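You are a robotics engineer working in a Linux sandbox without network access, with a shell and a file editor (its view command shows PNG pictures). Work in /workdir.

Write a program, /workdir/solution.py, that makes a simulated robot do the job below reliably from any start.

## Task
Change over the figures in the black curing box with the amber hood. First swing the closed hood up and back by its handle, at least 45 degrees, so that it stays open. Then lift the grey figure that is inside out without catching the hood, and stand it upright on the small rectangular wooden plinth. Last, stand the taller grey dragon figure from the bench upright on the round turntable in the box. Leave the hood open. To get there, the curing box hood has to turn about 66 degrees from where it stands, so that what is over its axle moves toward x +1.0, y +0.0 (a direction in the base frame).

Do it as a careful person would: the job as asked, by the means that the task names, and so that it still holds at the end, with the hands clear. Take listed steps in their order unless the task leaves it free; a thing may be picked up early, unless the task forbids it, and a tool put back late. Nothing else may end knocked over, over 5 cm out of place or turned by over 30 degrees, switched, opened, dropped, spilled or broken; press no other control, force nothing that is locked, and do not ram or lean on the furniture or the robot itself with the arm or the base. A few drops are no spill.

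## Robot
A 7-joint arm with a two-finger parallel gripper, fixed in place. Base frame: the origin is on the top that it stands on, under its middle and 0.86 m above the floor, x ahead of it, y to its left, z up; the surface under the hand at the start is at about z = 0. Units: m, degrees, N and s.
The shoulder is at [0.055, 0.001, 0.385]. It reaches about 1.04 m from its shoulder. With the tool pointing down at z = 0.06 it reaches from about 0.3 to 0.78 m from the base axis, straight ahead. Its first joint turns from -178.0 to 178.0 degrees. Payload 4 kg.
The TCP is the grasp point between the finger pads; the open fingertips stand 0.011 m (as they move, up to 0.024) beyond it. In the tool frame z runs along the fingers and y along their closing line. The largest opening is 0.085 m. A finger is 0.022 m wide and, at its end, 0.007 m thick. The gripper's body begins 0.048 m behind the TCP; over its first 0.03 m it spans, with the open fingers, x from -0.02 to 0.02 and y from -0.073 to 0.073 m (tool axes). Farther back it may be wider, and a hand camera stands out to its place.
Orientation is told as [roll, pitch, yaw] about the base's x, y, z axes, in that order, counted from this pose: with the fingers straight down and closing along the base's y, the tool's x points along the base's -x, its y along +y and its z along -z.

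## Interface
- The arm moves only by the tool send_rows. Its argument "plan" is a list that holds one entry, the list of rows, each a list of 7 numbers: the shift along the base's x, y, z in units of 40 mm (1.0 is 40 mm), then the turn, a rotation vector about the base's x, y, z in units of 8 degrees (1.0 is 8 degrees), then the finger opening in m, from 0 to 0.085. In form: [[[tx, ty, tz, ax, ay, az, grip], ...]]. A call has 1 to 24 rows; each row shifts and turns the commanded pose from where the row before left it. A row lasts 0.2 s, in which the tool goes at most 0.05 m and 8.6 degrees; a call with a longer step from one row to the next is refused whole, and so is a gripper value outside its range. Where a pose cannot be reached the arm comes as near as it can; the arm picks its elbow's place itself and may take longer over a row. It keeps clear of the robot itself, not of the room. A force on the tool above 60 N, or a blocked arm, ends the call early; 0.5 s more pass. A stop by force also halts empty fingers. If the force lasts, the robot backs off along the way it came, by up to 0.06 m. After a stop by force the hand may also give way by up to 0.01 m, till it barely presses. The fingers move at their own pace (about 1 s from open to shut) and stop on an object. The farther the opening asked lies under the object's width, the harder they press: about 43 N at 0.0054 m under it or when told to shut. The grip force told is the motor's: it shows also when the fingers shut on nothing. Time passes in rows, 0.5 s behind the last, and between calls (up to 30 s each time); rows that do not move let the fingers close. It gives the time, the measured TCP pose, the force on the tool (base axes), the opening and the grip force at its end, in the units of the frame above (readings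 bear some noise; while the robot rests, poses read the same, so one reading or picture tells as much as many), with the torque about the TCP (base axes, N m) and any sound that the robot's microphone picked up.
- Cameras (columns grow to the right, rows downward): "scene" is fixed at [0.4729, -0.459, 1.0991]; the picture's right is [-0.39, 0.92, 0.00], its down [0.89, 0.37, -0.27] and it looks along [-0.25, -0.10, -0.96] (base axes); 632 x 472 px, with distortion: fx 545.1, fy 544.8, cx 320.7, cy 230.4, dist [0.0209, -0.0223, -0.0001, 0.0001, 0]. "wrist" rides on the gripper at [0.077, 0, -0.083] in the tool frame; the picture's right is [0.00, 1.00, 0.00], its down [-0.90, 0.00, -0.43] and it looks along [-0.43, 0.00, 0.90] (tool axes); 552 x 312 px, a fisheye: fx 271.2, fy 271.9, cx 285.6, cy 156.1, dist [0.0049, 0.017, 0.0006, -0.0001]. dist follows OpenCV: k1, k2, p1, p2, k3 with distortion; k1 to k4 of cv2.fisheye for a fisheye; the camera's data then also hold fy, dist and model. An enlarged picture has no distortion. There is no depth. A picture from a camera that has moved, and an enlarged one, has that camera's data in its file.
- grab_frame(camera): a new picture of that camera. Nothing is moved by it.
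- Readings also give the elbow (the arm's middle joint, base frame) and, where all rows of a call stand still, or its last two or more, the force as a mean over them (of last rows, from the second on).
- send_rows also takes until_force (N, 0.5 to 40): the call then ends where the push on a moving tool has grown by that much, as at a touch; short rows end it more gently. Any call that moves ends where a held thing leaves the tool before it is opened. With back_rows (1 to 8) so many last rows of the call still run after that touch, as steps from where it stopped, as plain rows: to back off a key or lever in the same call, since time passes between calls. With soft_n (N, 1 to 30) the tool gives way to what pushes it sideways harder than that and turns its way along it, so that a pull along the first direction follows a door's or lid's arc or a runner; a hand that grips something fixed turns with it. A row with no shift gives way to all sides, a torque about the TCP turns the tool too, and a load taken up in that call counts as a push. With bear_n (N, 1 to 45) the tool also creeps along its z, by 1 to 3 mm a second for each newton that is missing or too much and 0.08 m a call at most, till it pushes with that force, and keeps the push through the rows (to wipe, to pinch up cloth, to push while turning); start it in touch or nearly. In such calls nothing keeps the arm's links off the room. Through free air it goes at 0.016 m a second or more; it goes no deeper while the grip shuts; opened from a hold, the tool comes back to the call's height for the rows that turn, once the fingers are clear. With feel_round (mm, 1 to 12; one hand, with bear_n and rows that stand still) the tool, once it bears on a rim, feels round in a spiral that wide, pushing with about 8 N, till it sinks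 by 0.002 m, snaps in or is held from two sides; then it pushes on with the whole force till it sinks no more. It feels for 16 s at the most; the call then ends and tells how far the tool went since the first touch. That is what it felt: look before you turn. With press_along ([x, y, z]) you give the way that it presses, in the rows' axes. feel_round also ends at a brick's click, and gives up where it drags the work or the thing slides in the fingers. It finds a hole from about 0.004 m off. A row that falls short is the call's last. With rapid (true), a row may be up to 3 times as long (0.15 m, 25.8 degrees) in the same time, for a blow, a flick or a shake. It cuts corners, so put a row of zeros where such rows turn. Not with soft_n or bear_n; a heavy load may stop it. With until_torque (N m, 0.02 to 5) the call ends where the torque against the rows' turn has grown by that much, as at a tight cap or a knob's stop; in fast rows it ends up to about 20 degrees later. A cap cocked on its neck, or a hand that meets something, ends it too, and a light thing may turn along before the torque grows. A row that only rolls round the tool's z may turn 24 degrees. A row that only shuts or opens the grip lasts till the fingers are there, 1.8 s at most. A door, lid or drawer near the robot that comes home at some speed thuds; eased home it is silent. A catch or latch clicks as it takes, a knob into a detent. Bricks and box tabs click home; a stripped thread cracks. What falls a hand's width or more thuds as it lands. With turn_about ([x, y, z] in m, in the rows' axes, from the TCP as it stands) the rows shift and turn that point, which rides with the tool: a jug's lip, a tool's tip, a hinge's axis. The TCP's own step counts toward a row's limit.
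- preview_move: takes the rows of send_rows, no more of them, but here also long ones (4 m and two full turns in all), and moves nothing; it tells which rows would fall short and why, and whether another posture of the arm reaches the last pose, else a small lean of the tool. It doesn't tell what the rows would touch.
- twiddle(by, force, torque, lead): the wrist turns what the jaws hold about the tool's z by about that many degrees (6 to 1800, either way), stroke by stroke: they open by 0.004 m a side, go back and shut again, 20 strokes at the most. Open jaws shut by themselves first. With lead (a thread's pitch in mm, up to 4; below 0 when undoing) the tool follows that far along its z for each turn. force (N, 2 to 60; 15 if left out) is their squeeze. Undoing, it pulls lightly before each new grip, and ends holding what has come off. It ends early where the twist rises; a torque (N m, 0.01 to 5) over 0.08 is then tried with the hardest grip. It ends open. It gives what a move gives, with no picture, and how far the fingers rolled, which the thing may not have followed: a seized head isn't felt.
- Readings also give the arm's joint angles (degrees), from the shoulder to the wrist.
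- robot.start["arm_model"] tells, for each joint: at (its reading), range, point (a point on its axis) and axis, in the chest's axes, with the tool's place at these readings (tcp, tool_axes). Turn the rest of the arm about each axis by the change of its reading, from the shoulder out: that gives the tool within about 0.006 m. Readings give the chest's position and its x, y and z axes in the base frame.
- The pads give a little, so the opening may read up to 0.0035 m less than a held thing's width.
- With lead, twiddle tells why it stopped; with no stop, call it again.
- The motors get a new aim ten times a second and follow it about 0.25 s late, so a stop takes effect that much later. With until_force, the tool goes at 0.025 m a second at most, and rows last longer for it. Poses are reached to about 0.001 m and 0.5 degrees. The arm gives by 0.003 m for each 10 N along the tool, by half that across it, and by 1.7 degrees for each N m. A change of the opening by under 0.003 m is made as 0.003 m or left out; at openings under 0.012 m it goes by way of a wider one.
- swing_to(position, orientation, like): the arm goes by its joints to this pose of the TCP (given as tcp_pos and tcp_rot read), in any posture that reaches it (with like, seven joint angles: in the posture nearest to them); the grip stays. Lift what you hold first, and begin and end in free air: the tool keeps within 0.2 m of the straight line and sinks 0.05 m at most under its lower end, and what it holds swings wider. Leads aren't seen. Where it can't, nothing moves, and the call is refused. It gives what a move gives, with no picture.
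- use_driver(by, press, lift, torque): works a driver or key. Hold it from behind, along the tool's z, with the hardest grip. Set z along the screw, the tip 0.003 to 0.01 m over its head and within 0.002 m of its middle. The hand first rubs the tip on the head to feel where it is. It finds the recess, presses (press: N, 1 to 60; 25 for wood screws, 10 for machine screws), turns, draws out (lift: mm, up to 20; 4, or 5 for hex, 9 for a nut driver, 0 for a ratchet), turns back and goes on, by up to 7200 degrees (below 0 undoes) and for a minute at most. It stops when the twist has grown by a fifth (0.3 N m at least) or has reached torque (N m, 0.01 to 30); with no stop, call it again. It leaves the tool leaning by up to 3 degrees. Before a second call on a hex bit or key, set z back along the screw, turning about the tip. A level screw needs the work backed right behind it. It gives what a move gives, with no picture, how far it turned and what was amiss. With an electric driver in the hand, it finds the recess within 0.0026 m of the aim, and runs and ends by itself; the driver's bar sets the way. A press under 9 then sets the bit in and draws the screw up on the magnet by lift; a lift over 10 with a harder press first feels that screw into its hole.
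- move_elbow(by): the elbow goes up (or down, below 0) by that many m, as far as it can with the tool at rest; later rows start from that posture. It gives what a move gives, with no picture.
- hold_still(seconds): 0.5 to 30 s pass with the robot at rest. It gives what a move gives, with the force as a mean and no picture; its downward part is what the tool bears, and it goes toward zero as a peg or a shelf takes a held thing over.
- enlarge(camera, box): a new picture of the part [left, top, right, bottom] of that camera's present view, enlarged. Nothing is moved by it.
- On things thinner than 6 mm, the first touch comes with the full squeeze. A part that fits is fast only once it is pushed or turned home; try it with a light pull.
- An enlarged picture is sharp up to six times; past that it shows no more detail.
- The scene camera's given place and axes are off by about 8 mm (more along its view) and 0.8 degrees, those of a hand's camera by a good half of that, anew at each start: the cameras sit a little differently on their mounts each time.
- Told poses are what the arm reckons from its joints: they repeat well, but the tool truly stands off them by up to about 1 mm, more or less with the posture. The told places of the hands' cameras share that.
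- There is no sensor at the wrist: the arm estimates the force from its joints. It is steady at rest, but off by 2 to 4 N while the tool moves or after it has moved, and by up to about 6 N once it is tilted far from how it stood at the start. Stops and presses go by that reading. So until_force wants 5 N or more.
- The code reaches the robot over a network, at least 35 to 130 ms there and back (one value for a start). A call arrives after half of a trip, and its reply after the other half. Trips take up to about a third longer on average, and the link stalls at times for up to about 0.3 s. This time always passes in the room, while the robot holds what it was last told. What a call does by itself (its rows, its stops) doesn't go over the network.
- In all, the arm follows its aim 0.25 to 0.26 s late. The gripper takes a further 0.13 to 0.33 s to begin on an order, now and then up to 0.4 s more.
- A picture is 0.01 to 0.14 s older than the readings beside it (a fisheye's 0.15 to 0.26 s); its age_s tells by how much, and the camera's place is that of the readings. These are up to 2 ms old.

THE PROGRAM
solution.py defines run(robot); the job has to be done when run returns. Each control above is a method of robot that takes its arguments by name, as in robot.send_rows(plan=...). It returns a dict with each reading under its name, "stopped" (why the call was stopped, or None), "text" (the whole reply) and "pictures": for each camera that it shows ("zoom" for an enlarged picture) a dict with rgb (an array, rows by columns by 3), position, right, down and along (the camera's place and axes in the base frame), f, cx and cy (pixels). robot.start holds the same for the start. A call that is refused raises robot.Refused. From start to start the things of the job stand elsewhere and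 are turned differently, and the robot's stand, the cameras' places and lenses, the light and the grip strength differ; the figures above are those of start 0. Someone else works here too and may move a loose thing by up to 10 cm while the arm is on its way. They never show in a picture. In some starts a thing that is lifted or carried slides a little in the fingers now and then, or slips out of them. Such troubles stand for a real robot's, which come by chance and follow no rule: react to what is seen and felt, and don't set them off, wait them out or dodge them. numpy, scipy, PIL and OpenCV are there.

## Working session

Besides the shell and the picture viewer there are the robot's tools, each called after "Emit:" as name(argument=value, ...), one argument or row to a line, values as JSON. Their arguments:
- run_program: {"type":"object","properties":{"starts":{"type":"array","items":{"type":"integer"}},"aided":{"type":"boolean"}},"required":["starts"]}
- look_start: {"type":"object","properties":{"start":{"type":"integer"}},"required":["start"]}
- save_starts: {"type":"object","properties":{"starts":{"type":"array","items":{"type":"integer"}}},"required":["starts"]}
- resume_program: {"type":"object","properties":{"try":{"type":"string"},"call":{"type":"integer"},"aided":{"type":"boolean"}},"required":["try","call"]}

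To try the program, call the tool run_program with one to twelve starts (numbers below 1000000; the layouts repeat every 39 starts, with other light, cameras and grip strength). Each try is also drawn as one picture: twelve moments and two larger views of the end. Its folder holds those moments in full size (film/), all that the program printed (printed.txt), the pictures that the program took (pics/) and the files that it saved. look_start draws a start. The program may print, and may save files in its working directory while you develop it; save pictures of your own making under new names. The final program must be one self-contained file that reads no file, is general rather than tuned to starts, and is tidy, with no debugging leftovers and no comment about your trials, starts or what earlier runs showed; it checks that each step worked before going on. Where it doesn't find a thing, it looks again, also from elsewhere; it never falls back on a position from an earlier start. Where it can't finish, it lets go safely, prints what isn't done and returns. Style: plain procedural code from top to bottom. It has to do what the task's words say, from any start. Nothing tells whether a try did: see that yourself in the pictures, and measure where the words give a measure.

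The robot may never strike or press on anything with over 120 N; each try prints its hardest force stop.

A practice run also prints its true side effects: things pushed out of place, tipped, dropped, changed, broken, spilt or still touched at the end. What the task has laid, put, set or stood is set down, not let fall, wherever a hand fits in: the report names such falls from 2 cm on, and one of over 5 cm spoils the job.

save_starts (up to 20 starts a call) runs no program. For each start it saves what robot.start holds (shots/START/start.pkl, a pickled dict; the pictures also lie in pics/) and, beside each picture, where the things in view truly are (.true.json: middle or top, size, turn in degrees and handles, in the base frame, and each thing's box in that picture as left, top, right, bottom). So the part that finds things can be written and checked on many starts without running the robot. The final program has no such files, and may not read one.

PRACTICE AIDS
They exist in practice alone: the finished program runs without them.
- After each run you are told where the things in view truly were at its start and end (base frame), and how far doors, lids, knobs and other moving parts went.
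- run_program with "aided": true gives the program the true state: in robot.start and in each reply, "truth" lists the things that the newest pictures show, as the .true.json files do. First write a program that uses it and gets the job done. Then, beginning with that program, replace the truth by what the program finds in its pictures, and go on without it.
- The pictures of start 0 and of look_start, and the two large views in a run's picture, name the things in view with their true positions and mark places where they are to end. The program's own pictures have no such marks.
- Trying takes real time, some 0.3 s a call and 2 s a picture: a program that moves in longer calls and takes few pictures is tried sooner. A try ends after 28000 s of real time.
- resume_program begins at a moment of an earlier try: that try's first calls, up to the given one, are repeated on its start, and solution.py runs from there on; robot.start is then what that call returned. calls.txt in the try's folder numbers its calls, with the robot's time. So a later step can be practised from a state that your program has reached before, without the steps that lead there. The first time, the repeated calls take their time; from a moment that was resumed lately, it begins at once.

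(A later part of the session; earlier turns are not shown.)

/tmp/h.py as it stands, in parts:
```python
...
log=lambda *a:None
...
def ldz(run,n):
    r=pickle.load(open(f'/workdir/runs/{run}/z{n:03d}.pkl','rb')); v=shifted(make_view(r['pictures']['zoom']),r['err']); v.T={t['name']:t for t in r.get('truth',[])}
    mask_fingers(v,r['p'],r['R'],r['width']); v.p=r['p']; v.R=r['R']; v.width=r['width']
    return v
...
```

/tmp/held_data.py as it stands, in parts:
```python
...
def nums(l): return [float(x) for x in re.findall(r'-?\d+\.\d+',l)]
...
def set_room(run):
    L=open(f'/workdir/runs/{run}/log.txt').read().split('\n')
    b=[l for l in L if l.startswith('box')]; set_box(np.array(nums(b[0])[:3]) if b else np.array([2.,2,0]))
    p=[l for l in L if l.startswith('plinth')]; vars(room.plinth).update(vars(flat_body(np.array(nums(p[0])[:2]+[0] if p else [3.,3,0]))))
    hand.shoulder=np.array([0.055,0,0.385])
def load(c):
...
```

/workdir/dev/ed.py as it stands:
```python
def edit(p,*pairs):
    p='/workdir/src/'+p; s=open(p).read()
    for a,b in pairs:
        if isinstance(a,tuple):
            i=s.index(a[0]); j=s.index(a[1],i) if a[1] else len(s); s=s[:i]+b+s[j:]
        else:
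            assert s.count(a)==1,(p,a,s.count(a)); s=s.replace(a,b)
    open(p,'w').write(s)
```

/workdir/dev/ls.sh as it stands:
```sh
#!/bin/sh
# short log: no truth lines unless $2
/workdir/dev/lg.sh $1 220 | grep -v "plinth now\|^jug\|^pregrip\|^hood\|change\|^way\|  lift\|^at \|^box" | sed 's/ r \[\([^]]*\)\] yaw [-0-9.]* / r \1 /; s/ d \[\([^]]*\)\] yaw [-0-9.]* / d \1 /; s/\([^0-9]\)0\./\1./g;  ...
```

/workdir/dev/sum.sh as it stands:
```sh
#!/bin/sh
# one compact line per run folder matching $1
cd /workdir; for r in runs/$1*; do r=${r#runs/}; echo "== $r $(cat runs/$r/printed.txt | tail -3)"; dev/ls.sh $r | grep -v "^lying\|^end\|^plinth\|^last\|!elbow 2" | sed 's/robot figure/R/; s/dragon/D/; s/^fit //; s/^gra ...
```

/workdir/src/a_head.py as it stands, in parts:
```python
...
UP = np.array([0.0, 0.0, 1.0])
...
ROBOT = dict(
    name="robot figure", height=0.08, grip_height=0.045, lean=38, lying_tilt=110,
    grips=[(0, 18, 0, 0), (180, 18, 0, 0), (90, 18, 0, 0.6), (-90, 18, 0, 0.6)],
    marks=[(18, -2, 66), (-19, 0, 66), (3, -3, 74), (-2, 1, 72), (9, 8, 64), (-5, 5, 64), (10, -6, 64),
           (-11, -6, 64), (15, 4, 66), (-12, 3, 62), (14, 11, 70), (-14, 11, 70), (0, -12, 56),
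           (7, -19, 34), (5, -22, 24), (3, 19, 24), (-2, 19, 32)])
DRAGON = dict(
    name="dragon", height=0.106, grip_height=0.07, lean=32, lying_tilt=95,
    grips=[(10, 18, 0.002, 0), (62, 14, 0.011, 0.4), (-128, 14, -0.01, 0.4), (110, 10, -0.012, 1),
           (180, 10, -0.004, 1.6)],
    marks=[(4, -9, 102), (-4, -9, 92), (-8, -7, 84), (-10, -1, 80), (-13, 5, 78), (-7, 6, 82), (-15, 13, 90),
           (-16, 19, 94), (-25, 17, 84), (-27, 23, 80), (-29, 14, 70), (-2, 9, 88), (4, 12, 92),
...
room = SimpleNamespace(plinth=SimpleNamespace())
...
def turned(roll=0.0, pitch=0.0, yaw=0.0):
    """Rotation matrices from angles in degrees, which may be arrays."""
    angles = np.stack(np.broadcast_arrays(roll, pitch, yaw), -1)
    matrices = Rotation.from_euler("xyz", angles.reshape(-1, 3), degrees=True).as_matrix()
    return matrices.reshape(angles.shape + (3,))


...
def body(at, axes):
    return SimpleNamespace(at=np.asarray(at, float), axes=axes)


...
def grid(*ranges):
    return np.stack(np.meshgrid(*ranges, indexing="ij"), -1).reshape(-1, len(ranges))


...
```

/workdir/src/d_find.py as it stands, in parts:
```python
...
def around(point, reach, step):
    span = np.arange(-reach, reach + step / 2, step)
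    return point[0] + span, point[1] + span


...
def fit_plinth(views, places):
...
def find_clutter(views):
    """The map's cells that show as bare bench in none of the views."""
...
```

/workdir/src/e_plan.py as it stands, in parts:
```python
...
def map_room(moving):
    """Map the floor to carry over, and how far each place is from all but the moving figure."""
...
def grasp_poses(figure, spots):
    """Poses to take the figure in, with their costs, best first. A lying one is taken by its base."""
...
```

Emit:
resume_program(
  try="034_start9",
  call=253,
  aided=true,
)

```text
start 9: the program ran to its end; ended at 466 s after 97 calls; force stops 0; side effects: none; picture: runs/038_start9/film.png
truly, at the start (base frame, m): curing box hood middle [0.464, -0.69, 0.125], turned to -0.0 degrees (shut 0.0, open 85.0); statue plinth middle [-0.001, -0.521, 0.013], turned 175.0 degrees; raw dragon casting middle [0.251, -0.591, 0.053], turned 154.0 degrees; water jug middle [0.145, -0.38, 0.073], turned -90.0 degrees; ultrasonic bath time knob middle [0.39, -0.36, 0.109], turned to 0.0 degrees (shut 0.0, open 60.0); ultrasonic bath start button middle [0.392, -0.415, 0.103], slid to -0.0 (shut 0.0, open 0.002); pickup winder wire spool middle [0.175, -0.126, 0.076], turned to 0.0 degrees (shut 0.0, open 360.0)
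truly, at the end (base frame, m): curing box hood middle [0.607, -0.69, 0.157], turned to 72.9 degrees (shut 0.0, open 85.0); raw robot casting middle [-0.012, -0.524, 0.061], turned -8.0 degrees; statue plinth middle [-0.001, -0.521, 0.013], turned 175.0 degrees; raw dragon casting middle [0.463, -0.686, 0.101], turned 88.0 degrees; curing box turntable top top [0.465, -0.69, 0.048], turned -66.0 degrees; curing box turntable middle [0.465, -0.69, 0.045], turned to -23.6 degrees (shut 0.0, open 360.0); paint mixer shake button middle [0.415, -0.88, 0.063], slid to -0.0 (shut 0.0, open 0.002); paint mixer spinning cup middle [0.485, -0.91, 0.069], turned to 0.0 degrees (shut 0.0, open 360.0); curing box start button middle [0.32, -0.62, 0.043], slid to -0.0 (shut 0.0, open 0.002); bright paint pot middle [0.652, -0.585, 0.583], turned -80.0 degrees; cleaning tank middle [0.52, -0.42, 0.118], turned 0.0 degrees; bright paint pot middle [0.652, -0.542, 0.583], turned -67.0 degrees; bright paint pot middle [0.244, -0.82, 0.023], turned 0.0 degrees; ultrasonic bath start button middle [0.392, -0.415, 0.103], slid to -0.0 (shut 0.0, open 0.002); bright paint pot middle [0.652, -0.499, 0.583], turned -104.0 degrees; badge press lever middle [0.348, -1.1, 0.331], turned to -0.0 degrees (shut 0.0, open 35.0)
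truly, parts that move: curing box hood turns from 0 (shut) to 85 (open) degrees: -0 at the start, -0 to 75 on the way, 72.9 at the end; ultrasonic bath time knob turns from 0 (shut) to 60 (open) degrees: 0 at the start, 0 to 0 on the way, 0 at the end; ultrasonic bath start button slides from 0 (shut) to 2 (open) mm: -0 at the start, -0 to -0 on the way, -0 at the end; pickup winder wire spool turns from 0 (shut) to 360 (open) degrees: 0 at the start, 0 to 0 on the way, 0 at the end; curing box start button slides from 0 (shut) to 2 (open) mm: -0 at the start, -0 to -0 on the way, -0 at the end; paint mixer shake button slides from 0 (shut) to 2 (open) mm: -0 at the start, -0 to -0 on the way, -0 at the end; badge press lever turns from 0 (shut) to 35 (open) degrees: -0 at the start, -0 to -0 on the way, -0 at the end; paint mixer spinning cup turns from 0 (shut) to 360 (open) degrees: 0 at the start, 0 to 0 on the way, 0 at the end
```

Emit:
resume_program(
  try="035_start34",
  call=106,
  aided=true,
)

```text
start 34: the program ran to its end; ended at 244 s after 85 calls; force stops 0; side effects: none; picture: runs/039_start34/film.png
truly, at the start (base frame, m): curing box hood middle [0.464, -0.64, 0.125], turned to -0.0 degrees (shut 0.0, open 85.0); statue plinth middle [0.049, -0.572, 0.013], turned -174.0 degrees; raw dragon casting middle [0.13, -0.687, 0.053], turned -76.0 degrees; water jug middle [0.145, -0.33, 0.073], turned -90.0 degrees
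truly, at the end (base frame, m): curing box hood middle [0.603, -0.64, 0.158], turned to 70.9 degrees (shut 0.0, open 85.0); raw robot casting middle [0.05, -0.571, 0.061], turned -148.0 degrees; statue plinth middle [0.049, -0.572, 0.013], turned -174.0 degrees; raw dragon casting middle [0.13, -0.687, 0.053], turned -76.0 degrees; curing box turntable top top [0.465, -0.64, 0.048], turned -60.0 degrees; sponge middle [0.025, -0.77, 0.016]; curing box start button middle [0.32, -0.57, 0.043], slid to -0.0 (shut 0.0, open 0.002); bright paint pot middle [0.245, -0.77, 0.023], turned 0.0 degrees; bright paint pot middle [0.245, -0.82, 0.023], turned 0.0 degrees; water jug middle [0.145, -0.33, 0.073], turned -90.0 degrees; bright paint pot middle [0.245, -0.87, 0.023], turned 0.0 degrees; ultrasonic bath start button middle [0.392, -0.365, 0.103], slid to -0.0 (shut 0.0, open 0.002)
truly, parts that move: curing box hood turns from 0 (shut) to 85 (open) degrees: -0 at the start, -0 to 72.8 on the way, 70.9 at the end; ultrasonic bath start button slides from 0 (shut) to 2 (open) mm: -0 at the start, -0 to -0 on the way, -0 at the end; ultrasonic bath time knob turns from 0 (shut) to 60 (open) degrees: 0 at the start, 0 to 0 on the way, 0 at the end; curing box start button slides from 0 (shut) to 2 (open) mm: -0 at the start, -0 to -0 on the way, -0 at the end; paint mixer shake button slides from 0 (shut) to 2 (open) mm: -0 at the start, -0 to -0 on the way, -0 at the end; badge press lever turns from 0 (shut) to 35 (open) degrees: -0 at the start, -0 to -0 on the way, -0 at the end; paint mixer spinning cup turns from 0 (shut) to 360 (open) degrees: 0 at the start, 0 to 0 on the way, 0 at the end; badge press ram slides from 0 (shut) to 87 (open) mm: -0 at the start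, -0 to -0 on the way, -0 at the end
```

```bash
cd /workdir
for p in 036 037 038 039; do dev/sum.sh $p; done | cut -c1-700; grep "^grasp\|^last look\|!" runs/037_start5/log.txt | cut -c1-150
```

```text
== 036_start13 
D .55 1.03|g-133|w.05| .92t13 .78t13 .77t0|touch 0 .0497|D .56 1.03|
== 037_start5 
R .27 .38|R .27 .45|R .18 .43|R .48 .63|R .83 1.13|R .79 1.11|g144|R .79 1.09|g156|R .83 1.14|g132|w.0221| .79t4 .88t1 .45t43|loose grip .026 [[.24 -.55 .0]]| .81t7|touch -14 .0163|R .78 1.41|g-176|R .72 1.31|g168|w.016| .82t0 .81t0 .76t0 .94t0 .84t0 .86t0|touch -1 .016|R .68 1.27|
== 038_start9 
D .62 .93|g106|w.0475| .85t15 .83t15 .67t0|touch 0 .0475|D .4 .83|D .58 .99|
== 039_start34 
R .68 1.08|g-107|w.0605| .91t13 .93t13 .7t0 .78t0 .9t0|touch 0 .0599|R .7 1.33|
grasp [0.418, -0.502, 0.05, 0.0, -24.0, 68.7] rel 144 [8.55, 9.06] [8.55]
last look 0.1
grasp [0.418, -0.502, 0.049, 0.0, -31.0, 57.3] rel 156 [8.52, 8.97] [9.95]
last look 0.05
grasp [0.419, -0.502, 0.05, 0.0, -24.0, 81.0] rel 132 [8.5, 8.97] [14.23]
last look 0.23
grasp [0.273, -0.49, 0.049, -0.0, -38.0, -1.75] rel -176 [1.38, 1.5] [1.38]
last look 0.44
grasp [0.274, -0.491, 0.049, 0.0, -38.0, 10.05] rel 168 [1.35, 1.54] [2.39]
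last look 0.41
```

```bash
cd /workdir/dev; cat > t42.py <<'E'
from held_data import *
import h,sys
G=DRAGON['grips']
runs=[r.split('/')[-1] for r in sorted(glob.glob('/workdir/runs/02[67]_*')+glob.glob('/workdir/runs/03[12]_*'))]
for run in runs[int(sys.argv[1])::2]:
    try: LL=open(f'/workdir/runs/{run}/log.txt').read().split('\n')
    except Exception: continue
    i=next((i for i,l in enumerate(LL) if l.startswith('pregrip dragon')),None)
    if i is None: continue
    set_room(run); v=nums(LL[i]); room.hood_angle=71.
    j=max(j for j in range(i) if LL[j].startswith('plinth')); n=int(LL[j-1].split()[0][1:])
    V=[ldz(run,n-k) for k in range(4)]; vars(room.plinth).update(vars(fit_plinth(V,grid(*around(room.plinth.at,0.11,0.012),[0.]))[0]))
    jg=nums(LL[j+1]); room.jug=body(jg[:3],turned(yaw=np.degrees(np.arctan2(jg[4],jg[3])))); room.clutter=find_clutter(V)
    d=SimpleNamespace(**DRAGON,at=np.array(v[:3]),axes=np.reshape(v[3:],(3,3))); rf=SimpleNamespace(**ROBOT,at=room.plinth.at+0.025*UP,axes=np.eye(3)); room.figures=[rf,d]
    map_room(d); out=[]
    for g in G:
        d.grips=[g[:3]+(0,)]; out.append(grasp_poses(d,room.box.at[None])[1][0])
    used=[l for l in LL[:i] if l.startswith('grasp')][-1].split('rel ')[1].split()[0]
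    print(run[9:].ljust(5),np.round(out,1),used,flush=True)
E
for k in 0 1; do python3 t42.py $k > /tmp/o$k 2>&1 & done; wait; cat /tmp/o0 /tmp/o1
```

```text
43    [1.8 2.2 7.  1.2 1.3] 6
46    [3.1 5.  2.  7.3 2.2] -127
56    [2.6 1.7 2.6 3.  2.4] 62
58    [7.9 3.1 2.4 1.9 3.7] -128
60    [1.7 4.  7.7 2.5 6.2] 10
63    [2.3 1.6 1.2 3.  1.7] -127
65    [2.5 3.1 5.7 2.2 2. ] 12
67    [1.7 3.1 2.2 2.1 1.2] 9
69    [2.1 2.  3.7 3.  1.3] 12
71    [2.  3.  7.6 2.1 6.1] 15
321   [5.2 6.9 6.9 3.  0.9] 178
323   [7.5 6.6 2.2 1.5 5.6] 110
328   [2.2 3.2 4.4 2.2 1.7] 14
345   [7.9 7.8 7.9 4.7 2.7] -179
1017  [3.5 1.4 2.  1.4 3.3] 62
1021  [3.1 5.1 2.  7.3 2.2] -128
1027  [2.4 2.2 1.8 2.4 1.9] -126
1048  [4.  2.  7.4 4.8 7.4] 62
45    [1.6 1.2 7.1 1.3 7.1] 18
47    [3.2 2.6 7.5 2.  7.4] 33
57    [7.4 7.4 1.6 7.4 7.4] -134
59    [1.8 1.3 2.2 6.7 1.8] 58
62    [3.  2.4 2.1 7.7 7.7] -118
64    [1.2 4.8 6.6 2.1 3.2] 1
66    [1.8 1.7 2.6 7.7 3.2] 13
68    [2.3 3.4 7.4 5.8 2.1] 28
70    [2.3 6.7 3.7 3.7 2.8] 0
76    [7.2 7.2 1.9 7.1 5.7] -116
322   [1.8 1.6 1.5 6.3 7.1] 15
325   [2.4 2.2 1.8 2.4 1.9] -128
334   [1.5 3.4 3.3 7.1 2. ] 11
346   [4.3 2.  7.4 4.1 7.4] 64
1019  [8.7 8.5 9.3 3.8 9. ] 114
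1026  [7.1 7.2 1.9 7.1 4.2] -113
1044  [2.1 2.  3.6 2.9 1.3] 12
1050  [4.4 1.8 7.8 4.1 4. ] 61
```

```bash
cd /workdir; cat > /tmp/e.py <<'E'
import sys; sys.path.insert(0,'/workdir/dev')
from ed import edit
edit('a_head.py',('(90, 18, 0, 0.6), (-90, 18, 0, 0.6)','(90, 18, 0, 1.1), (-90, 18, 0, 1.1)'),
('(62, 14, 0.011, 0.4), (-128, 14, -0.01, 0.4), (110, 10, -0.012, 1),','(62, 14, 0.011, 0.9), (-128, 14, -0.01, 0.9), (110, 10, -0.012, 1.5),'),('(180, 10, -0.004, 1.6)','(180, 10, -0.004, 2)'))
E
python3 /tmp/e.py; cat dev/final.sh; dev/final.sh; python3 -c "import runpy;runpy.run_path('solution.py')"; grep -n "log(\|pickle\|open(\|truth" solution.py; python3 -c "
print([(n,n%39) for n in range(2028,2067)])"
```

```text
#!/bin/sh
# clean build: src without the log lines
cd /workdir; cat src/[a-z]_*.py | grep -v '^ *log(\|^ *if .*: log(' > solution.py; python3 dev/lint.py; awk 'length>120{print "long",NR,length}' solution.py; grep -n "log(" solution.py; wc -l solution.py
unused ['run']
136:    light = np.log(picture["rgb"].astype(np.float32) + 12)
1215 solution.py
136:    light = np.log(picture["rgb"].astype(np.float32) + 12)
975:def hood_is_open():
992:        if hood_is_open():
1007:    if not hood_is_open():
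[(2028, 0), (2029, 1), (2030, 2), (2031, 3), (2032, 4), (2033, 5), (2034, 6), (2035, 7), (2036, 8), (2037, 9), (2038, 10), (2039, 11), (2040, 12), (2041, 13), (2042, 14), (2043, 15), (2044, 16), (2045, 17), (2046, 18), (2047, 19), (2048, 20), (2049, 21), (2050, 22), (2051, 23), (2052, 24), (2053, 25), (2054, 26), (2055, 27), (2056, 28), (2057, 29), (2058, 30), (2059, 31), (2060, 32), (2061, 33), (2062, 34), (2063, 35), (2064, 36), (2065, 37), (2066, 38)]
```

Emit:
run_program(
  starts=[2028,2029,2030,2031,2032,2033,2034,2035],
)

```text
start 2028: the program ran to its end; ended at 255 s after 181 calls; force stops 0; side effects: none; picture: runs/040_start2028/film.png
truly, at the start (base frame, m): curing box hood middle [0.464, -0.69, 0.125], turned to -0.0 degrees (shut 0.0, open 85.0); statue plinth middle [0.018, -0.703, 0.013], turned 2.0 degrees; raw dragon casting middle [0.278, -0.399, 0.053], turned 126.0 degrees; water jug middle [0.145, -0.38, 0.073], turned -90.0 degrees
truly, at the end (base frame, m): curing box hood middle [0.605, -0.69, 0.158], turned to 71.8 degrees (shut 0.0, open 85.0); raw robot casting middle [0.019, -0.704, 0.061], turned 158.0 degrees; statue plinth middle [0.018, -0.703, 0.013], turned 2.0 degrees; raw dragon casting middle [0.464, -0.69, 0.101], turned -8.0 degrees; curing box turntable top top [0.465, -0.69, 0.048], turned -87.0 degrees; water jug middle [0.145, -0.38, 0.073], turned -90.0 degrees; curing box start button middle [0.32, -0.62, 0.043], slid to -0.0 (shut 0.0, open 0.002); ultrasonic bath start button middle [0.392, -0.415, 0.103], slid to -0.0 (shut 0.0, open 0.002); ultrasonic bath time knob middle [0.39, -0.36, 0.109], turned to 0.0 degrees (shut 0.0, open 60.0); bright paint pot middle [0.231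, -0.82, 0.023], turned 0.0 degrees; cleaning tank middle [0.52, -0.42, 0.118], turned 0.0 degrees; curing box turntable middle [0.465, -0.69, 0.045], turned to -3.0 degrees (shut 0.0, open 360.0); sponge middle [0.011, -0.82, 0.016]
truly, parts that move: curing box hood turns from 0 (shut) to 85 (open) degrees: -0 at the start, -0 to 73.2 on the way, 71.8 at the end; ultrasonic bath start button slides from 0 (shut) to 2 (open) mm: -0 at the start, -0 to -0 on the way, -0 at the end; ultrasonic bath time knob turns from 0 (shut) to 60 (open) degrees: 0 at the start, 0 to 0 on the way, 0 at the end; curing box start button slides from 0 (shut) to 2 (open) mm: -0 at the start, -0 to -0 on the way, -0 at the end; pickup winder wire spool turns from 0 (shut) to 360 (open) degrees: 0 at the start, 0 to 0 on the way, 0 at the end; paint mixer shake button slides from 0 (shut) to 2 (open) mm: -0 at the start, -0 to -0 on the way, -0 at the end; paint mixer spinning cup turns from 0 (shut) to 360 (open) degrees: 0 at the start, 0 to 0 on the way, 0 at the end; badge press lever turns from 0 (shut) to 35 (open) degrees: -0 at the start, -0 to -0 on the way, -0 at the end

start 2029: the program ran to its end; ended at 230 s after 178 calls; force stops 0; side effects: none; picture: runs/040_start2029/film.png
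truly, at the start (base frame, m): curing box hood middle [0.464, -0.64, 0.125], turned to -0.0 degrees (shut 0.0, open 85.0); statue plinth middle [0.061, -0.551, 0.013], turned -75.0 degrees; raw dragon casting middle [0.185, -0.478, 0.053], turned -42.0 degrees; water jug middle [0.145, -0.33, 0.073], turned -90.0 degrees
truly, at the end (base frame, m): curing box hood middle [0.602, -0.64, 0.159], turned to 70.3 degrees (shut 0.0, open 85.0); raw robot casting middle [0.059, -0.551, 0.061], turned -4.0 degrees; statue plinth middle [0.061, -0.551, 0.013], turned -75.0 degrees; raw dragon casting middle [0.463, -0.64, 0.101], turned -140.0 degrees; curing box turntable top top [0.465, -0.64, 0.048], turned -95.0 degrees; water jug middle [0.145, -0.33, 0.073], turned -90.0 degrees; curing box start button middle [0.32, -0.57, 0.043], slid to -0.0 (shut 0.0, open 0.002); ultrasonic bath start button middle [0.392, -0.365, 0.103], slid to -0.0 (shut 0.0, open 0.002); ultrasonic bath time knob middle [0.39, -0.31, 0.109], turned to 0.0 degrees (shut 0.0, open 60.0); bright paint pot middle [0.245, -0.77, 0.023], turned 0.0 degrees; cleaning tank middle [0.52, -0.37, 0.118], turned 0.0 degrees; curing box turntable middle [0.465, -0.64, 0.045], turned to 5.4 degrees (shut 0.0, open 360.0); sponge middle [0.025, -0.77, 0.016]
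truly, parts that move: curing box hood turns from 0 (shut) to 85 (open) degrees: -0 at the start, -0 to 72.5 on the way, 70.3 at the end; ultrasonic bath start button slides from 0 (shut) to 2 (open) mm: -0 at the start, -0 to -0 on the way, -0 at the end; ultrasonic bath time knob turns from 0 (shut) to 60 (open) degrees: 0 at the start, 0 to 0 on the way, 0 at the end; curing box start button slides from 0 (shut) to 2 (open) mm: -0 at the start, -0 to -0 on the way, -0 at the end; paint mixer shake button slides from 0 (shut) to 2 (open) mm: -0 at the start, -0 to -0 on the way, -0 at the end; paint mixer spinning cup turns from 0 (shut) to 360 (open) degrees: 0 at the start, 0 to 0 on the way, 0 at the end; badge press lever turns from 0 (shut) to 35 (open) degrees: -0 at the start, -0 to -0 on the way, -0 at the end; badge press ram slides from 0 (shut) to 87 (open) mm: -0 at the start, -0 to -0 on the way, -0 at the end

start 2030: the program ran to its end; ended at 251 s after 177 calls; force stops 0; side effects: none; picture: runs/040_start2030/film.png
truly, at the start (base frame, m): curing box hood middle [0.464, -0.69, 0.125], turned to -0.0 degrees (shut 0.0, open 85.0); statue plinth middle [0.083, -0.619, 0.013], turned 14.0 degrees; raw dragon casting middle [0.082, -0.737, 0.053], turned -74.0 degrees; water jug middle [0.145, -0.38, 0.073], turned -90.0 degrees; ultrasonic bath start button middle [0.392, -0.415, 0.103], slid to -0.0 (shut 0.0, open 0.002); ultrasonic bath time knob middle [0.39, -0.36, 0.109], turned to 0.0 degrees (shut 0.0, open 60.0); curing box start button middle [0.32, -0.62, 0.043], slid to -0.0 (shut 0.0, open 0.002); pickup winder wire spool middle [0.175, -0.126, 0.076], turned to 0.0 degrees (shut 0.0, open 360.0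)
truly, at the end (base frame, m): curing box hood middle [0.603, -0.69, 0.158], turned to 71.1 degrees (shut 0.0, open 85.0); raw robot casting middle [0.089, -0.623, 0.061], turned -20.0 degrees; statue plinth middle [0.083, -0.619, 0.013], turned 14.0 degrees; raw dragon casting middle [0.461, -0.688, 0.101], turned 42.0 degrees; curing box turntable top top [0.465, -0.69, 0.048], turned -91.0 degrees; water jug middle [0.145, -0.38, 0.073], turned -90.0 degrees; curing box start button middle [0.32, -0.62, 0.043], slid to -0.0 (shut 0.0, open 0.002); ultrasonic bath start button middle [0.392, -0.415, 0.103], slid to -0.0 (shut 0.0, open 0.002); ultrasonic bath time knob middle [0.39, -0.36, 0.109], turned to 0.0 degrees (shut 0.0, open 60.0); cleaning tank middle [0.52, -0.42, 0.118], turned 0.0 degrees; curing box turntable middle [0.465, -0.69, 0.045], turned to 1.2 degrees (shut 0.0, open 360.0)
truly, parts that move: curing box hood turns from 0 (shut) to 85 (open) degrees: -0 at the start, -0 to 73.4 on the way, 71.1 at the end; ultrasonic bath start button slides from 0 (shut) to 2 (open) mm: -0 at the start, -0 to -0 on the way, -0 at the end; ultrasonic bath time knob turns from 0 (shut) to 60 (open) degrees: 0 at the start, 0 to 0 on the way, 0 at the end; curing box start button slides from 0 (shut) to 2 (open) mm: -0 at the start, -0 to -0 on the way, -0 at the end; pickup winder wire spool turns from 0 (shut) to 360 (open) degrees: 0 at the start, 0 to 0 on the way, 0 at the end; paint mixer shake button slides from 0 (shut) to 2 (open) mm: -0 at the start, -0 to -0 on the way, -0 at the end; badge press lever turns from 0 (shut) to 35 (open) degrees: -0 at the start, -0 to -0 on the way, -0 at the end; paint mixer spinning cup turns from 0 (shut) to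 360 (open) degrees: 0 at the start, 0 to 0 on the way, 0 at the end

start 2031: the program ran to its end; ended at 225 s after 173 calls; force stops 0; side effects: none; picture: runs/040_start2031/film.png
truly, at the start (base frame, m): curing box hood middle [0.464, -0.64, 0.125], turned to -0.0 degrees (shut 0.0, open 85.0); statue plinth middle [0.182, -0.767, 0.013], turned -56.0 degrees; raw dragon casting middle [0.135, -0.591, 0.053], turned 70.0 degrees; water jug middle [0.145, -0.33, 0.073], turned -90.0 degrees
truly, at the end (base frame, m): curing box hood middle [0.603, -0.64, 0.158], turned to 71.3 degrees (shut 0.0, open 85.0); raw robot casting middle [0.181, -0.767, 0.061], turned 148.0 degrees; statue plinth middle [0.182, -0.767, 0.013], turned -56.0 degrees; raw dragon casting middle [0.467, -0.642, 0.101], turned 62.0 degrees; curing box turntable top top [0.465, -0.64, 0.048], turned -92.0 degrees; water jug middle [0.145, -0.33, 0.073], turned -90.0 degrees; curing box start button middle [0.32, -0.57, 0.043], slid to -0.0 (shut 0.0, open 0.002); ultrasonic bath start button middle [0.392, -0.365, 0.103], slid to -0.0 (shut 0.0, open 0.002); ultrasonic bath time knob middle [0.39, -0.31, 0.109], turned to 0.0 degrees (shut 0.0, open 60.0); cleaning tank middle [0.52, -0.37, 0.118], turned 0.0 degrees; curing box turntable middle [0.465, -0.64, 0.045], turned to 1.5 degrees (shut 0.0, open 360.0)
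truly, parts that move: curing box hood turns from 0 (shut) to 85 (open) degrees: -0 at the start, -0 to 73.1 on the way, 71.3 at the end; ultrasonic bath start button slides from 0 (shut) to 2 (open) mm: -0 at the start, -0 to -0 on the way, -0 at the end; ultrasonic bath time knob turns from 0 (shut) to 60 (open) degrees: 0 at the start, 0 to 0 on the way, 0 at the end; curing box start button slides from 0 (shut) to 2 (open) mm: -0 at the start, -0 to -0 on the way, -0 at the end; pickup winder wire spool turns from 0 (shut) to 360 (open) degrees: 0 at the start, 0 to 0 on the way, 0 at the end; paint mixer shake button slides from 0 (shut) to 2 (open) mm: -0 at the start, -0 to -0 on the way, -0 at the end; paint mixer spinning cup turns from 0 (shut) to 360 (open) degrees: 0 at the start, 0 to 0 on the way, 0 at the end; badge press lever turns from 0 (shut) to 35 (open) degrees: -0 at the start, -0 to -0 on the way, -0 at the end

start 2032: the program ran to its end; ended at 243 s after 179 calls; force stops 0; side effects: none; picture: runs/040_start2032/film.png
truly, at the start (base frame, m): curing box hood middle [0.464, -0.64, 0.125], turned to -0.0 degrees (shut 0.0, open 85.0); statue plinth middle [0.048, -0.518, 0.013], turned -76.0 degrees; raw dragon casting middle [0.26, -0.5, 0.053], turned 160.0 degrees; water jug middle [0.145, -0.33, 0.073], turned -90.0 degrees; ultrasonic bath start button middle [0.392, -0.365, 0.103], slid to -0.0 (shut 0.0, open 0.002); ultrasonic bath time knob middle [0.39, -0.31, 0.109], turned to 0.0 degrees (shut 0.0, open 60.0)
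truly, at the end (base frame, m): curing box hood middle [0.605, -0.64, 0.158], turned to 71.9 degrees (shut 0.0, open 85.0); raw robot casting middle [0.049, -0.518, 0.061], turned -171.0 degrees; statue plinth middle [0.048, -0.518, 0.013], turned -76.0 degrees; raw dragon casting middle [0.467, -0.642, 0.101], turned 1.0 degrees; curing box turntable top top [0.465, -0.64, 0.048], turned -90.0 degrees; water jug middle [0.145, -0.33, 0.073], turned -90.0 degrees; curing box start button middle [0.32, -0.57, 0.043], slid to -0.0 (shut 0.0, open 0.002); ultrasonic bath start button middle [0.392, -0.365, 0.103], slid to -0.0 (shut 0.0, open 0.002); ultrasonic bath time knob middle [0.39, -0.31, 0.109], turned to 0.0 degrees (shut 0.0, open 60.0); bright paint pot middle [0.22, -0.77, 0.023], turned 0.0 degrees; cleaning tank middle [0.52, -0.37, 0.118], turned 0.0 degrees; curing box turntable middle [0.465, -0.64, 0.045], turned to -0.0 degrees (shut 0.0, open 360.0)
truly, parts that move: curing box hood turns from 0 (shut) to 85 (open) degrees: -0 at the start, -0 to 73.5 on the way, 71.9 at the end; ultrasonic bath start button slides from 0 (shut) to 2 (open) mm: -0 at the start, -0 to -0 on the way, -0 at the end; ultrasonic bath time knob turns from 0 (shut) to 60 (open) degrees: 0 at the start, 0 to 0 on the way, 0 at the end; curing box start button slides from 0 (shut) to 2 (open) mm: -0 at the start, -0 to -0 on the way, -0 at the end; pickup winder wire spool turns from 0 (shut) to 360 (open) degrees: 0 at the start, 0 to 0 on the way, 0 at the end; paint mixer shake button slides from 0 (shut) to 2 (open) mm: -0 at the start, -0 to -0 on the way, -0 at the end; paint mixer spinning cup turns from 0 (shut) to 360 (open) degrees: 0 at the start, 0 to 0 on the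 way, 0 at the end; badge press lever turns from 0 (shut) to 35 (open) degrees: -0 at the start, -0 to -0 on the way, -0 at the end

start 2033: the program ran to its end; ended at 397 s after 286 calls; force stops 0; side effects: none; picture: runs/040_start2033/film.png
truly, at the start (base frame, m): curing box hood middle [0.464, -0.64, 0.125], turned to -0.0 degrees (shut 0.0, open 85.0); statue plinth middle [0.11, -0.724, 0.013], turned -178.0 degrees; raw dragon casting middle [0.153, -0.822, 0.053], turned 5.0 degrees; water jug middle [0.145, -0.33, 0.073], turned -90.0 degrees
truly, at the end (base frame, m): curing box hood middle [0.602, -0.64, 0.159], turned to 70.5 degrees (shut 0.0, open 85.0); raw robot casting middle [0.106, -0.721, 0.061], turned -115.0 degrees; statue plinth middle [0.11, -0.724, 0.013], turned -178.0 degrees; raw dragon casting middle [0.462, -0.64, 0.101], turned 52.0 degrees; curing box turntable top top [0.465, -0.64, 0.048], turned -86.0 degrees; water jug middle [0.145, -0.33, 0.073], turned -90.0 degrees; curing box start button middle [0.32, -0.57, 0.043], slid to -0.0 (shut 0.0, open 0.002); ultrasonic bath start button middle [0.392, -0.365, 0.103], slid to -0.0 (shut 0.0, open 0.002); ultrasonic bath time knob middle [0.39, -0.31, 0.109], turned to 0.0 degrees (shut 0.0, open 60.0); cleaning tank middle [0.52, -0.37, 0.118], turned 0.0 degrees; curing box turntable middle [0.465, -0.64, 0.045], turned to -4.5 degrees (shut 0.0, open 360.0)
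truly, parts that move: curing box hood turns from 0 (shut) to 85 (open) degrees: -0 at the start, -0 to 72.6 on the way, 70.5 at the end; ultrasonic bath start button slides from 0 (shut) to 2 (open) mm: -0 at the start, -0 to -0 on the way, -0 at the end; ultrasonic bath time knob turns from 0 (shut) to 60 (open) degrees: 0 at the start, 0 to 0 on the way, 0 at the end; curing box start button slides from 0 (shut) to 2 (open) mm: -0 at the start, -0 to -0 on the way, -0 at the end; paint mixer shake button slides from 0 (shut) to 2 (open) mm: -0 at the start, -0 to -0 on the way, -0 at the end; badge press lever turns from 0 (shut) to 35 (open) degrees: -0 at the start, -0 to -0 on the way, -0 at the end; paint mixer spinning cup turns from 0 (shut) to 360 (open) degrees: 0 at the start, 0 to 0 on the way, 0 at the end; badge press ram slides from 0 (shut) to 87 (open) mm: -0 at the start, -0 to -0 on the way, -0 at the end

start 2034: the program ran to its end; ended at 338 s after 263 calls; force stops 0; side effects: none; picture: runs/040_start2034/film.png
truly, at the start (base frame, m): curing box hood middle [0.464, -0.64, 0.125], turned to -0.0 degrees (shut 0.0, open 85.0); statue plinth middle [0.05, -0.57, 0.013], turned -93.0 degrees; raw dragon casting middle [0.258, -0.459, 0.053], turned 101.0 degrees; water jug middle [0.145, -0.33, 0.073], turned -90.0 degrees
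truly, at the end (base frame, m): curing box hood middle [0.604, -0.64, 0.158], turned to 71.7 degrees (shut 0.0, open 85.0); raw robot casting middle [0.051, -0.567, 0.061], turned -24.0 degrees; statue plinth middle [0.05, -0.57, 0.013], turned -93.0 degrees; raw dragon casting middle [0.464, -0.643, 0.101], turned 18.0 degrees; curing box turntable top top [0.465, -0.64, 0.048], turned -99.0 degrees; water jug middle [0.145, -0.33, 0.073], turned -90.0 degrees; curing box start button middle [0.32, -0.57, 0.043], slid to -0.0 (shut 0.0, open 0.002); ultrasonic bath start button middle [0.392, -0.365, 0.103], slid to -0.0 (shut 0.0, open 0.002); ultrasonic bath time knob middle [0.39, -0.31, 0.109], turned to 0.0 degrees (shut 0.0, open 60.0); bright paint pot middle [0.244, -0.77, 0.023], turned 0.0 degrees; cleaning tank middle [0.52, -0.37, 0.118], turned 0.0 degrees; curing box turntable middle [0.465, -0.64, 0.045], turned to 9.3 degrees (shut 0.0, open 360.0); sponge middle [0.024, -0.77, 0.016]
truly, parts that move: curing box hood turns from 0 (shut) to 85 (open) degrees: -0 at the start, -0 to 73.7 on the way, 71.7 at the end; ultrasonic bath start button slides from 0 (shut) to 2 (open) mm: -0 at the start, -0 to -0 on the way, -0 at the end; ultrasonic bath time knob turns from 0 (shut) to 60 (open) degrees: 0 at the start, 0 to 0 on the way, 0 at the end; curing box start button slides from 0 (shut) to 2 (open) mm: -0 at the start, -0 to -0 on the way, -0 at the end; paint mixer shake button slides from 0 (shut) to 2 (open) mm: -0 at the start, -0 to -0 on the way, -0 at the end; badge press lever turns from 0 (shut) to 35 (open) degrees: -0 at the start, -0 to -0 on the way, -0 at the end; paint mixer spinning cup turns from 0 (shut) to 360 (open) degrees: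 0 at the start, 0 to 0 on the way, 0 at the end; badge press ram slides from 0 (shut) to 87 (open) mm: -0 at the start, -0 to -0 on the way, -0 at the end

start 2035: the program ran to its end; ended at 328 s after 251 calls; force stops 0; side effects: none; picture: runs/040_start2035/film.png
truly, at the start (base frame, m): curing box hood middle [0.464, -0.64, 0.125], turned to -0.0 degrees (shut 0.0, open 85.0); statue plinth middle [0.034, -0.499, 0.013], turned -25.0 degrees; raw dragon casting middle [0.187, -0.496, 0.053], turned 1.0 degrees; resin casting manual middle [0.533, -0.014, 0.455], turned -90.0 degrees; turntable manual middle [0.54, 0.004, 0.455], turned -90.0 degrees; drum tuning manual middle [0.537, 0.022, 0.455], turned -90.0 degrees; patch wiring manual middle [0.542, 0.04, 0.455], turned -90.0 degrees; room acoustics manual middle [0.532, 0.058, 0.455], turned -90.0 degrees; mic placement manual middle [0.532, 0.076, 0.455], turned -90.0 degrees; bright paint pot middle [0.652, -0.363, 0.583], turned -78.0 degrees; bright paint pot middle [0.652, -0.406, 0.583], turned -91.0 degrees; tape deck manual middle [0.537, 0.112, 0.455], turned -90.0 degrees; bright paint pot middle [0.652, -0.449, 0.583], turned -104.0 degrees; ultrasonic bath time knob middle [0.39, -0.31, 0.109], turned to 0.0 degrees (shut 0.0, open 60.0); soldering station heat knob middle [0.433, 0.105, 0.245], turned to -0.0 degrees (shut 0.0, open 270.0); bright paint pot middle [0.652, -0.492, 0.583], turned -67.0 degrees
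truly, at the end (base frame, m): curing box hood middle [0.604, -0.64, 0.158], turned to 71.3 degrees (shut 0.0, open 85.0); raw robot casting middle [0.035, -0.498, 0.061], turned 167.0 degrees; statue plinth middle [0.034, -0.499, 0.013], turned -25.0 degrees; raw dragon casting middle [0.465, -0.642, 0.101], turned -134.0 degrees; curing box turntable top top [0.465, -0.64, 0.048], turned -93.0 degrees; water jug middle [0.145, -0.33, 0.073], turned -90.0 degrees; curing box start button middle [0.32, -0.57, 0.043], slid to -0.0 (shut 0.0, open 0.002); ultrasonic bath start button middle [0.392, -0.365, 0.103], slid to -0.0 (shut 0.0, open 0.002); ultrasonic bath time knob middle [0.39, -0.31, 0.109], turned to 0.0 degrees (shut 0.0, open 60.0); bright paint pot middle [0.213, -0.77, 0.023], turned 0.0 degrees; cleaning tank middle [0.52, -0.37, 0.118], turned 0.0 degrees; curing box turntable middle [0.465, -0.64, 0.045], turned to 3.2 degrees (shut 0.0, open 360.0)
truly, parts that move: curing box hood turns from 0 (shut) to 85 (open) degrees: -0 at the start, -0 to 73.4 on the way, 71.3 at the end; ultrasonic bath time knob turns from 0 (shut) to 60 (open) degrees: 0 at the start, 0 to 0 on the way, 0 at the end; soldering station heat knob turns from 0 (shut) to 270 (open) degrees: -0 at the start, -0 to -0 on the way, -0 at the end; ultrasonic bath start button slides from 0 (shut) to 2 (open) mm: -0 at the start, -0 to -0 on the way, -0 at the end; curing box start button slides from 0 (shut) to 2 (open) mm: -0 at the start, -0 to -0 on the way, -0 at the end; paint mixer shake button slides from 0 (shut) to 2 (open) mm: -0 at the start, -0 to -0 on the way, -0 at the end; paint mixer spinning cup turns from 0 (shut) to 360 (open) degrees: 0 at the start, 0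 to 0 on the way, 0 at the end; badge press ram slides from 0 (shut) to 87 (open) mm: -0 at the start, -0 to -0 on the way, -0 at the end
```

```bash
cd /workdir; ls runs/040_start2033/pics | head -4; cat runs/040_start2033/pics/$(ls runs/040_start2033/pics | grep json | tail -1) | cut -c1-400; cat runs/040_*/printed.txt; cat > dev/strip.py <<'E'
import sys,glob,json,cv2,numpy as np
rows=[]
for r in sys.argv[1:]:
    fs=sorted(glob.glob(f'/workdir/runs/{r}/pics/*zoom*.png'))
    low=[f for f in fs if json.load(open(f[:-4]+'.json'))['position'][2]<0.27]
    ims=[cv2.resize((255*(cv2.imread(f)/255.)**0.65).astype(np.uint8),(125,125),interpolation=cv2.INTER_AREA) for f in low]
    for im,f in zip(ims,low): cv2.putText(im,f.split('/')[-1][:3],(2,12),0,0.4,(0,0,255))
    while len(ims)%12: ims.append(np.zeros_like(ims[0]))
    rows+=[np.hstack(ims[i:i+12]) for i in range(0,len(ims),12)]+[np.full((6,1500,3),255,np.uint8)]
cv2.imwrite('/workdir/dev/v.png',np.vstack(rows))
E
python3 dev/strip.py 040_start2033 040_start2034 040_start2035
```

```text
000_scene.json
000_scene.png
000_wrist.json
000_wrist.png
{"position": [0.2113, -0.5116, 0.3534], "right": [0.2575, 0.9663, -0.0044], "down": [0.6148, -0.1603, 0.7722], "along": [0.7454, -0.2015, -0.6354], "f": 375.6, "cx": 277.1, "cy": 276.0, "age_s": 0.222}
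```

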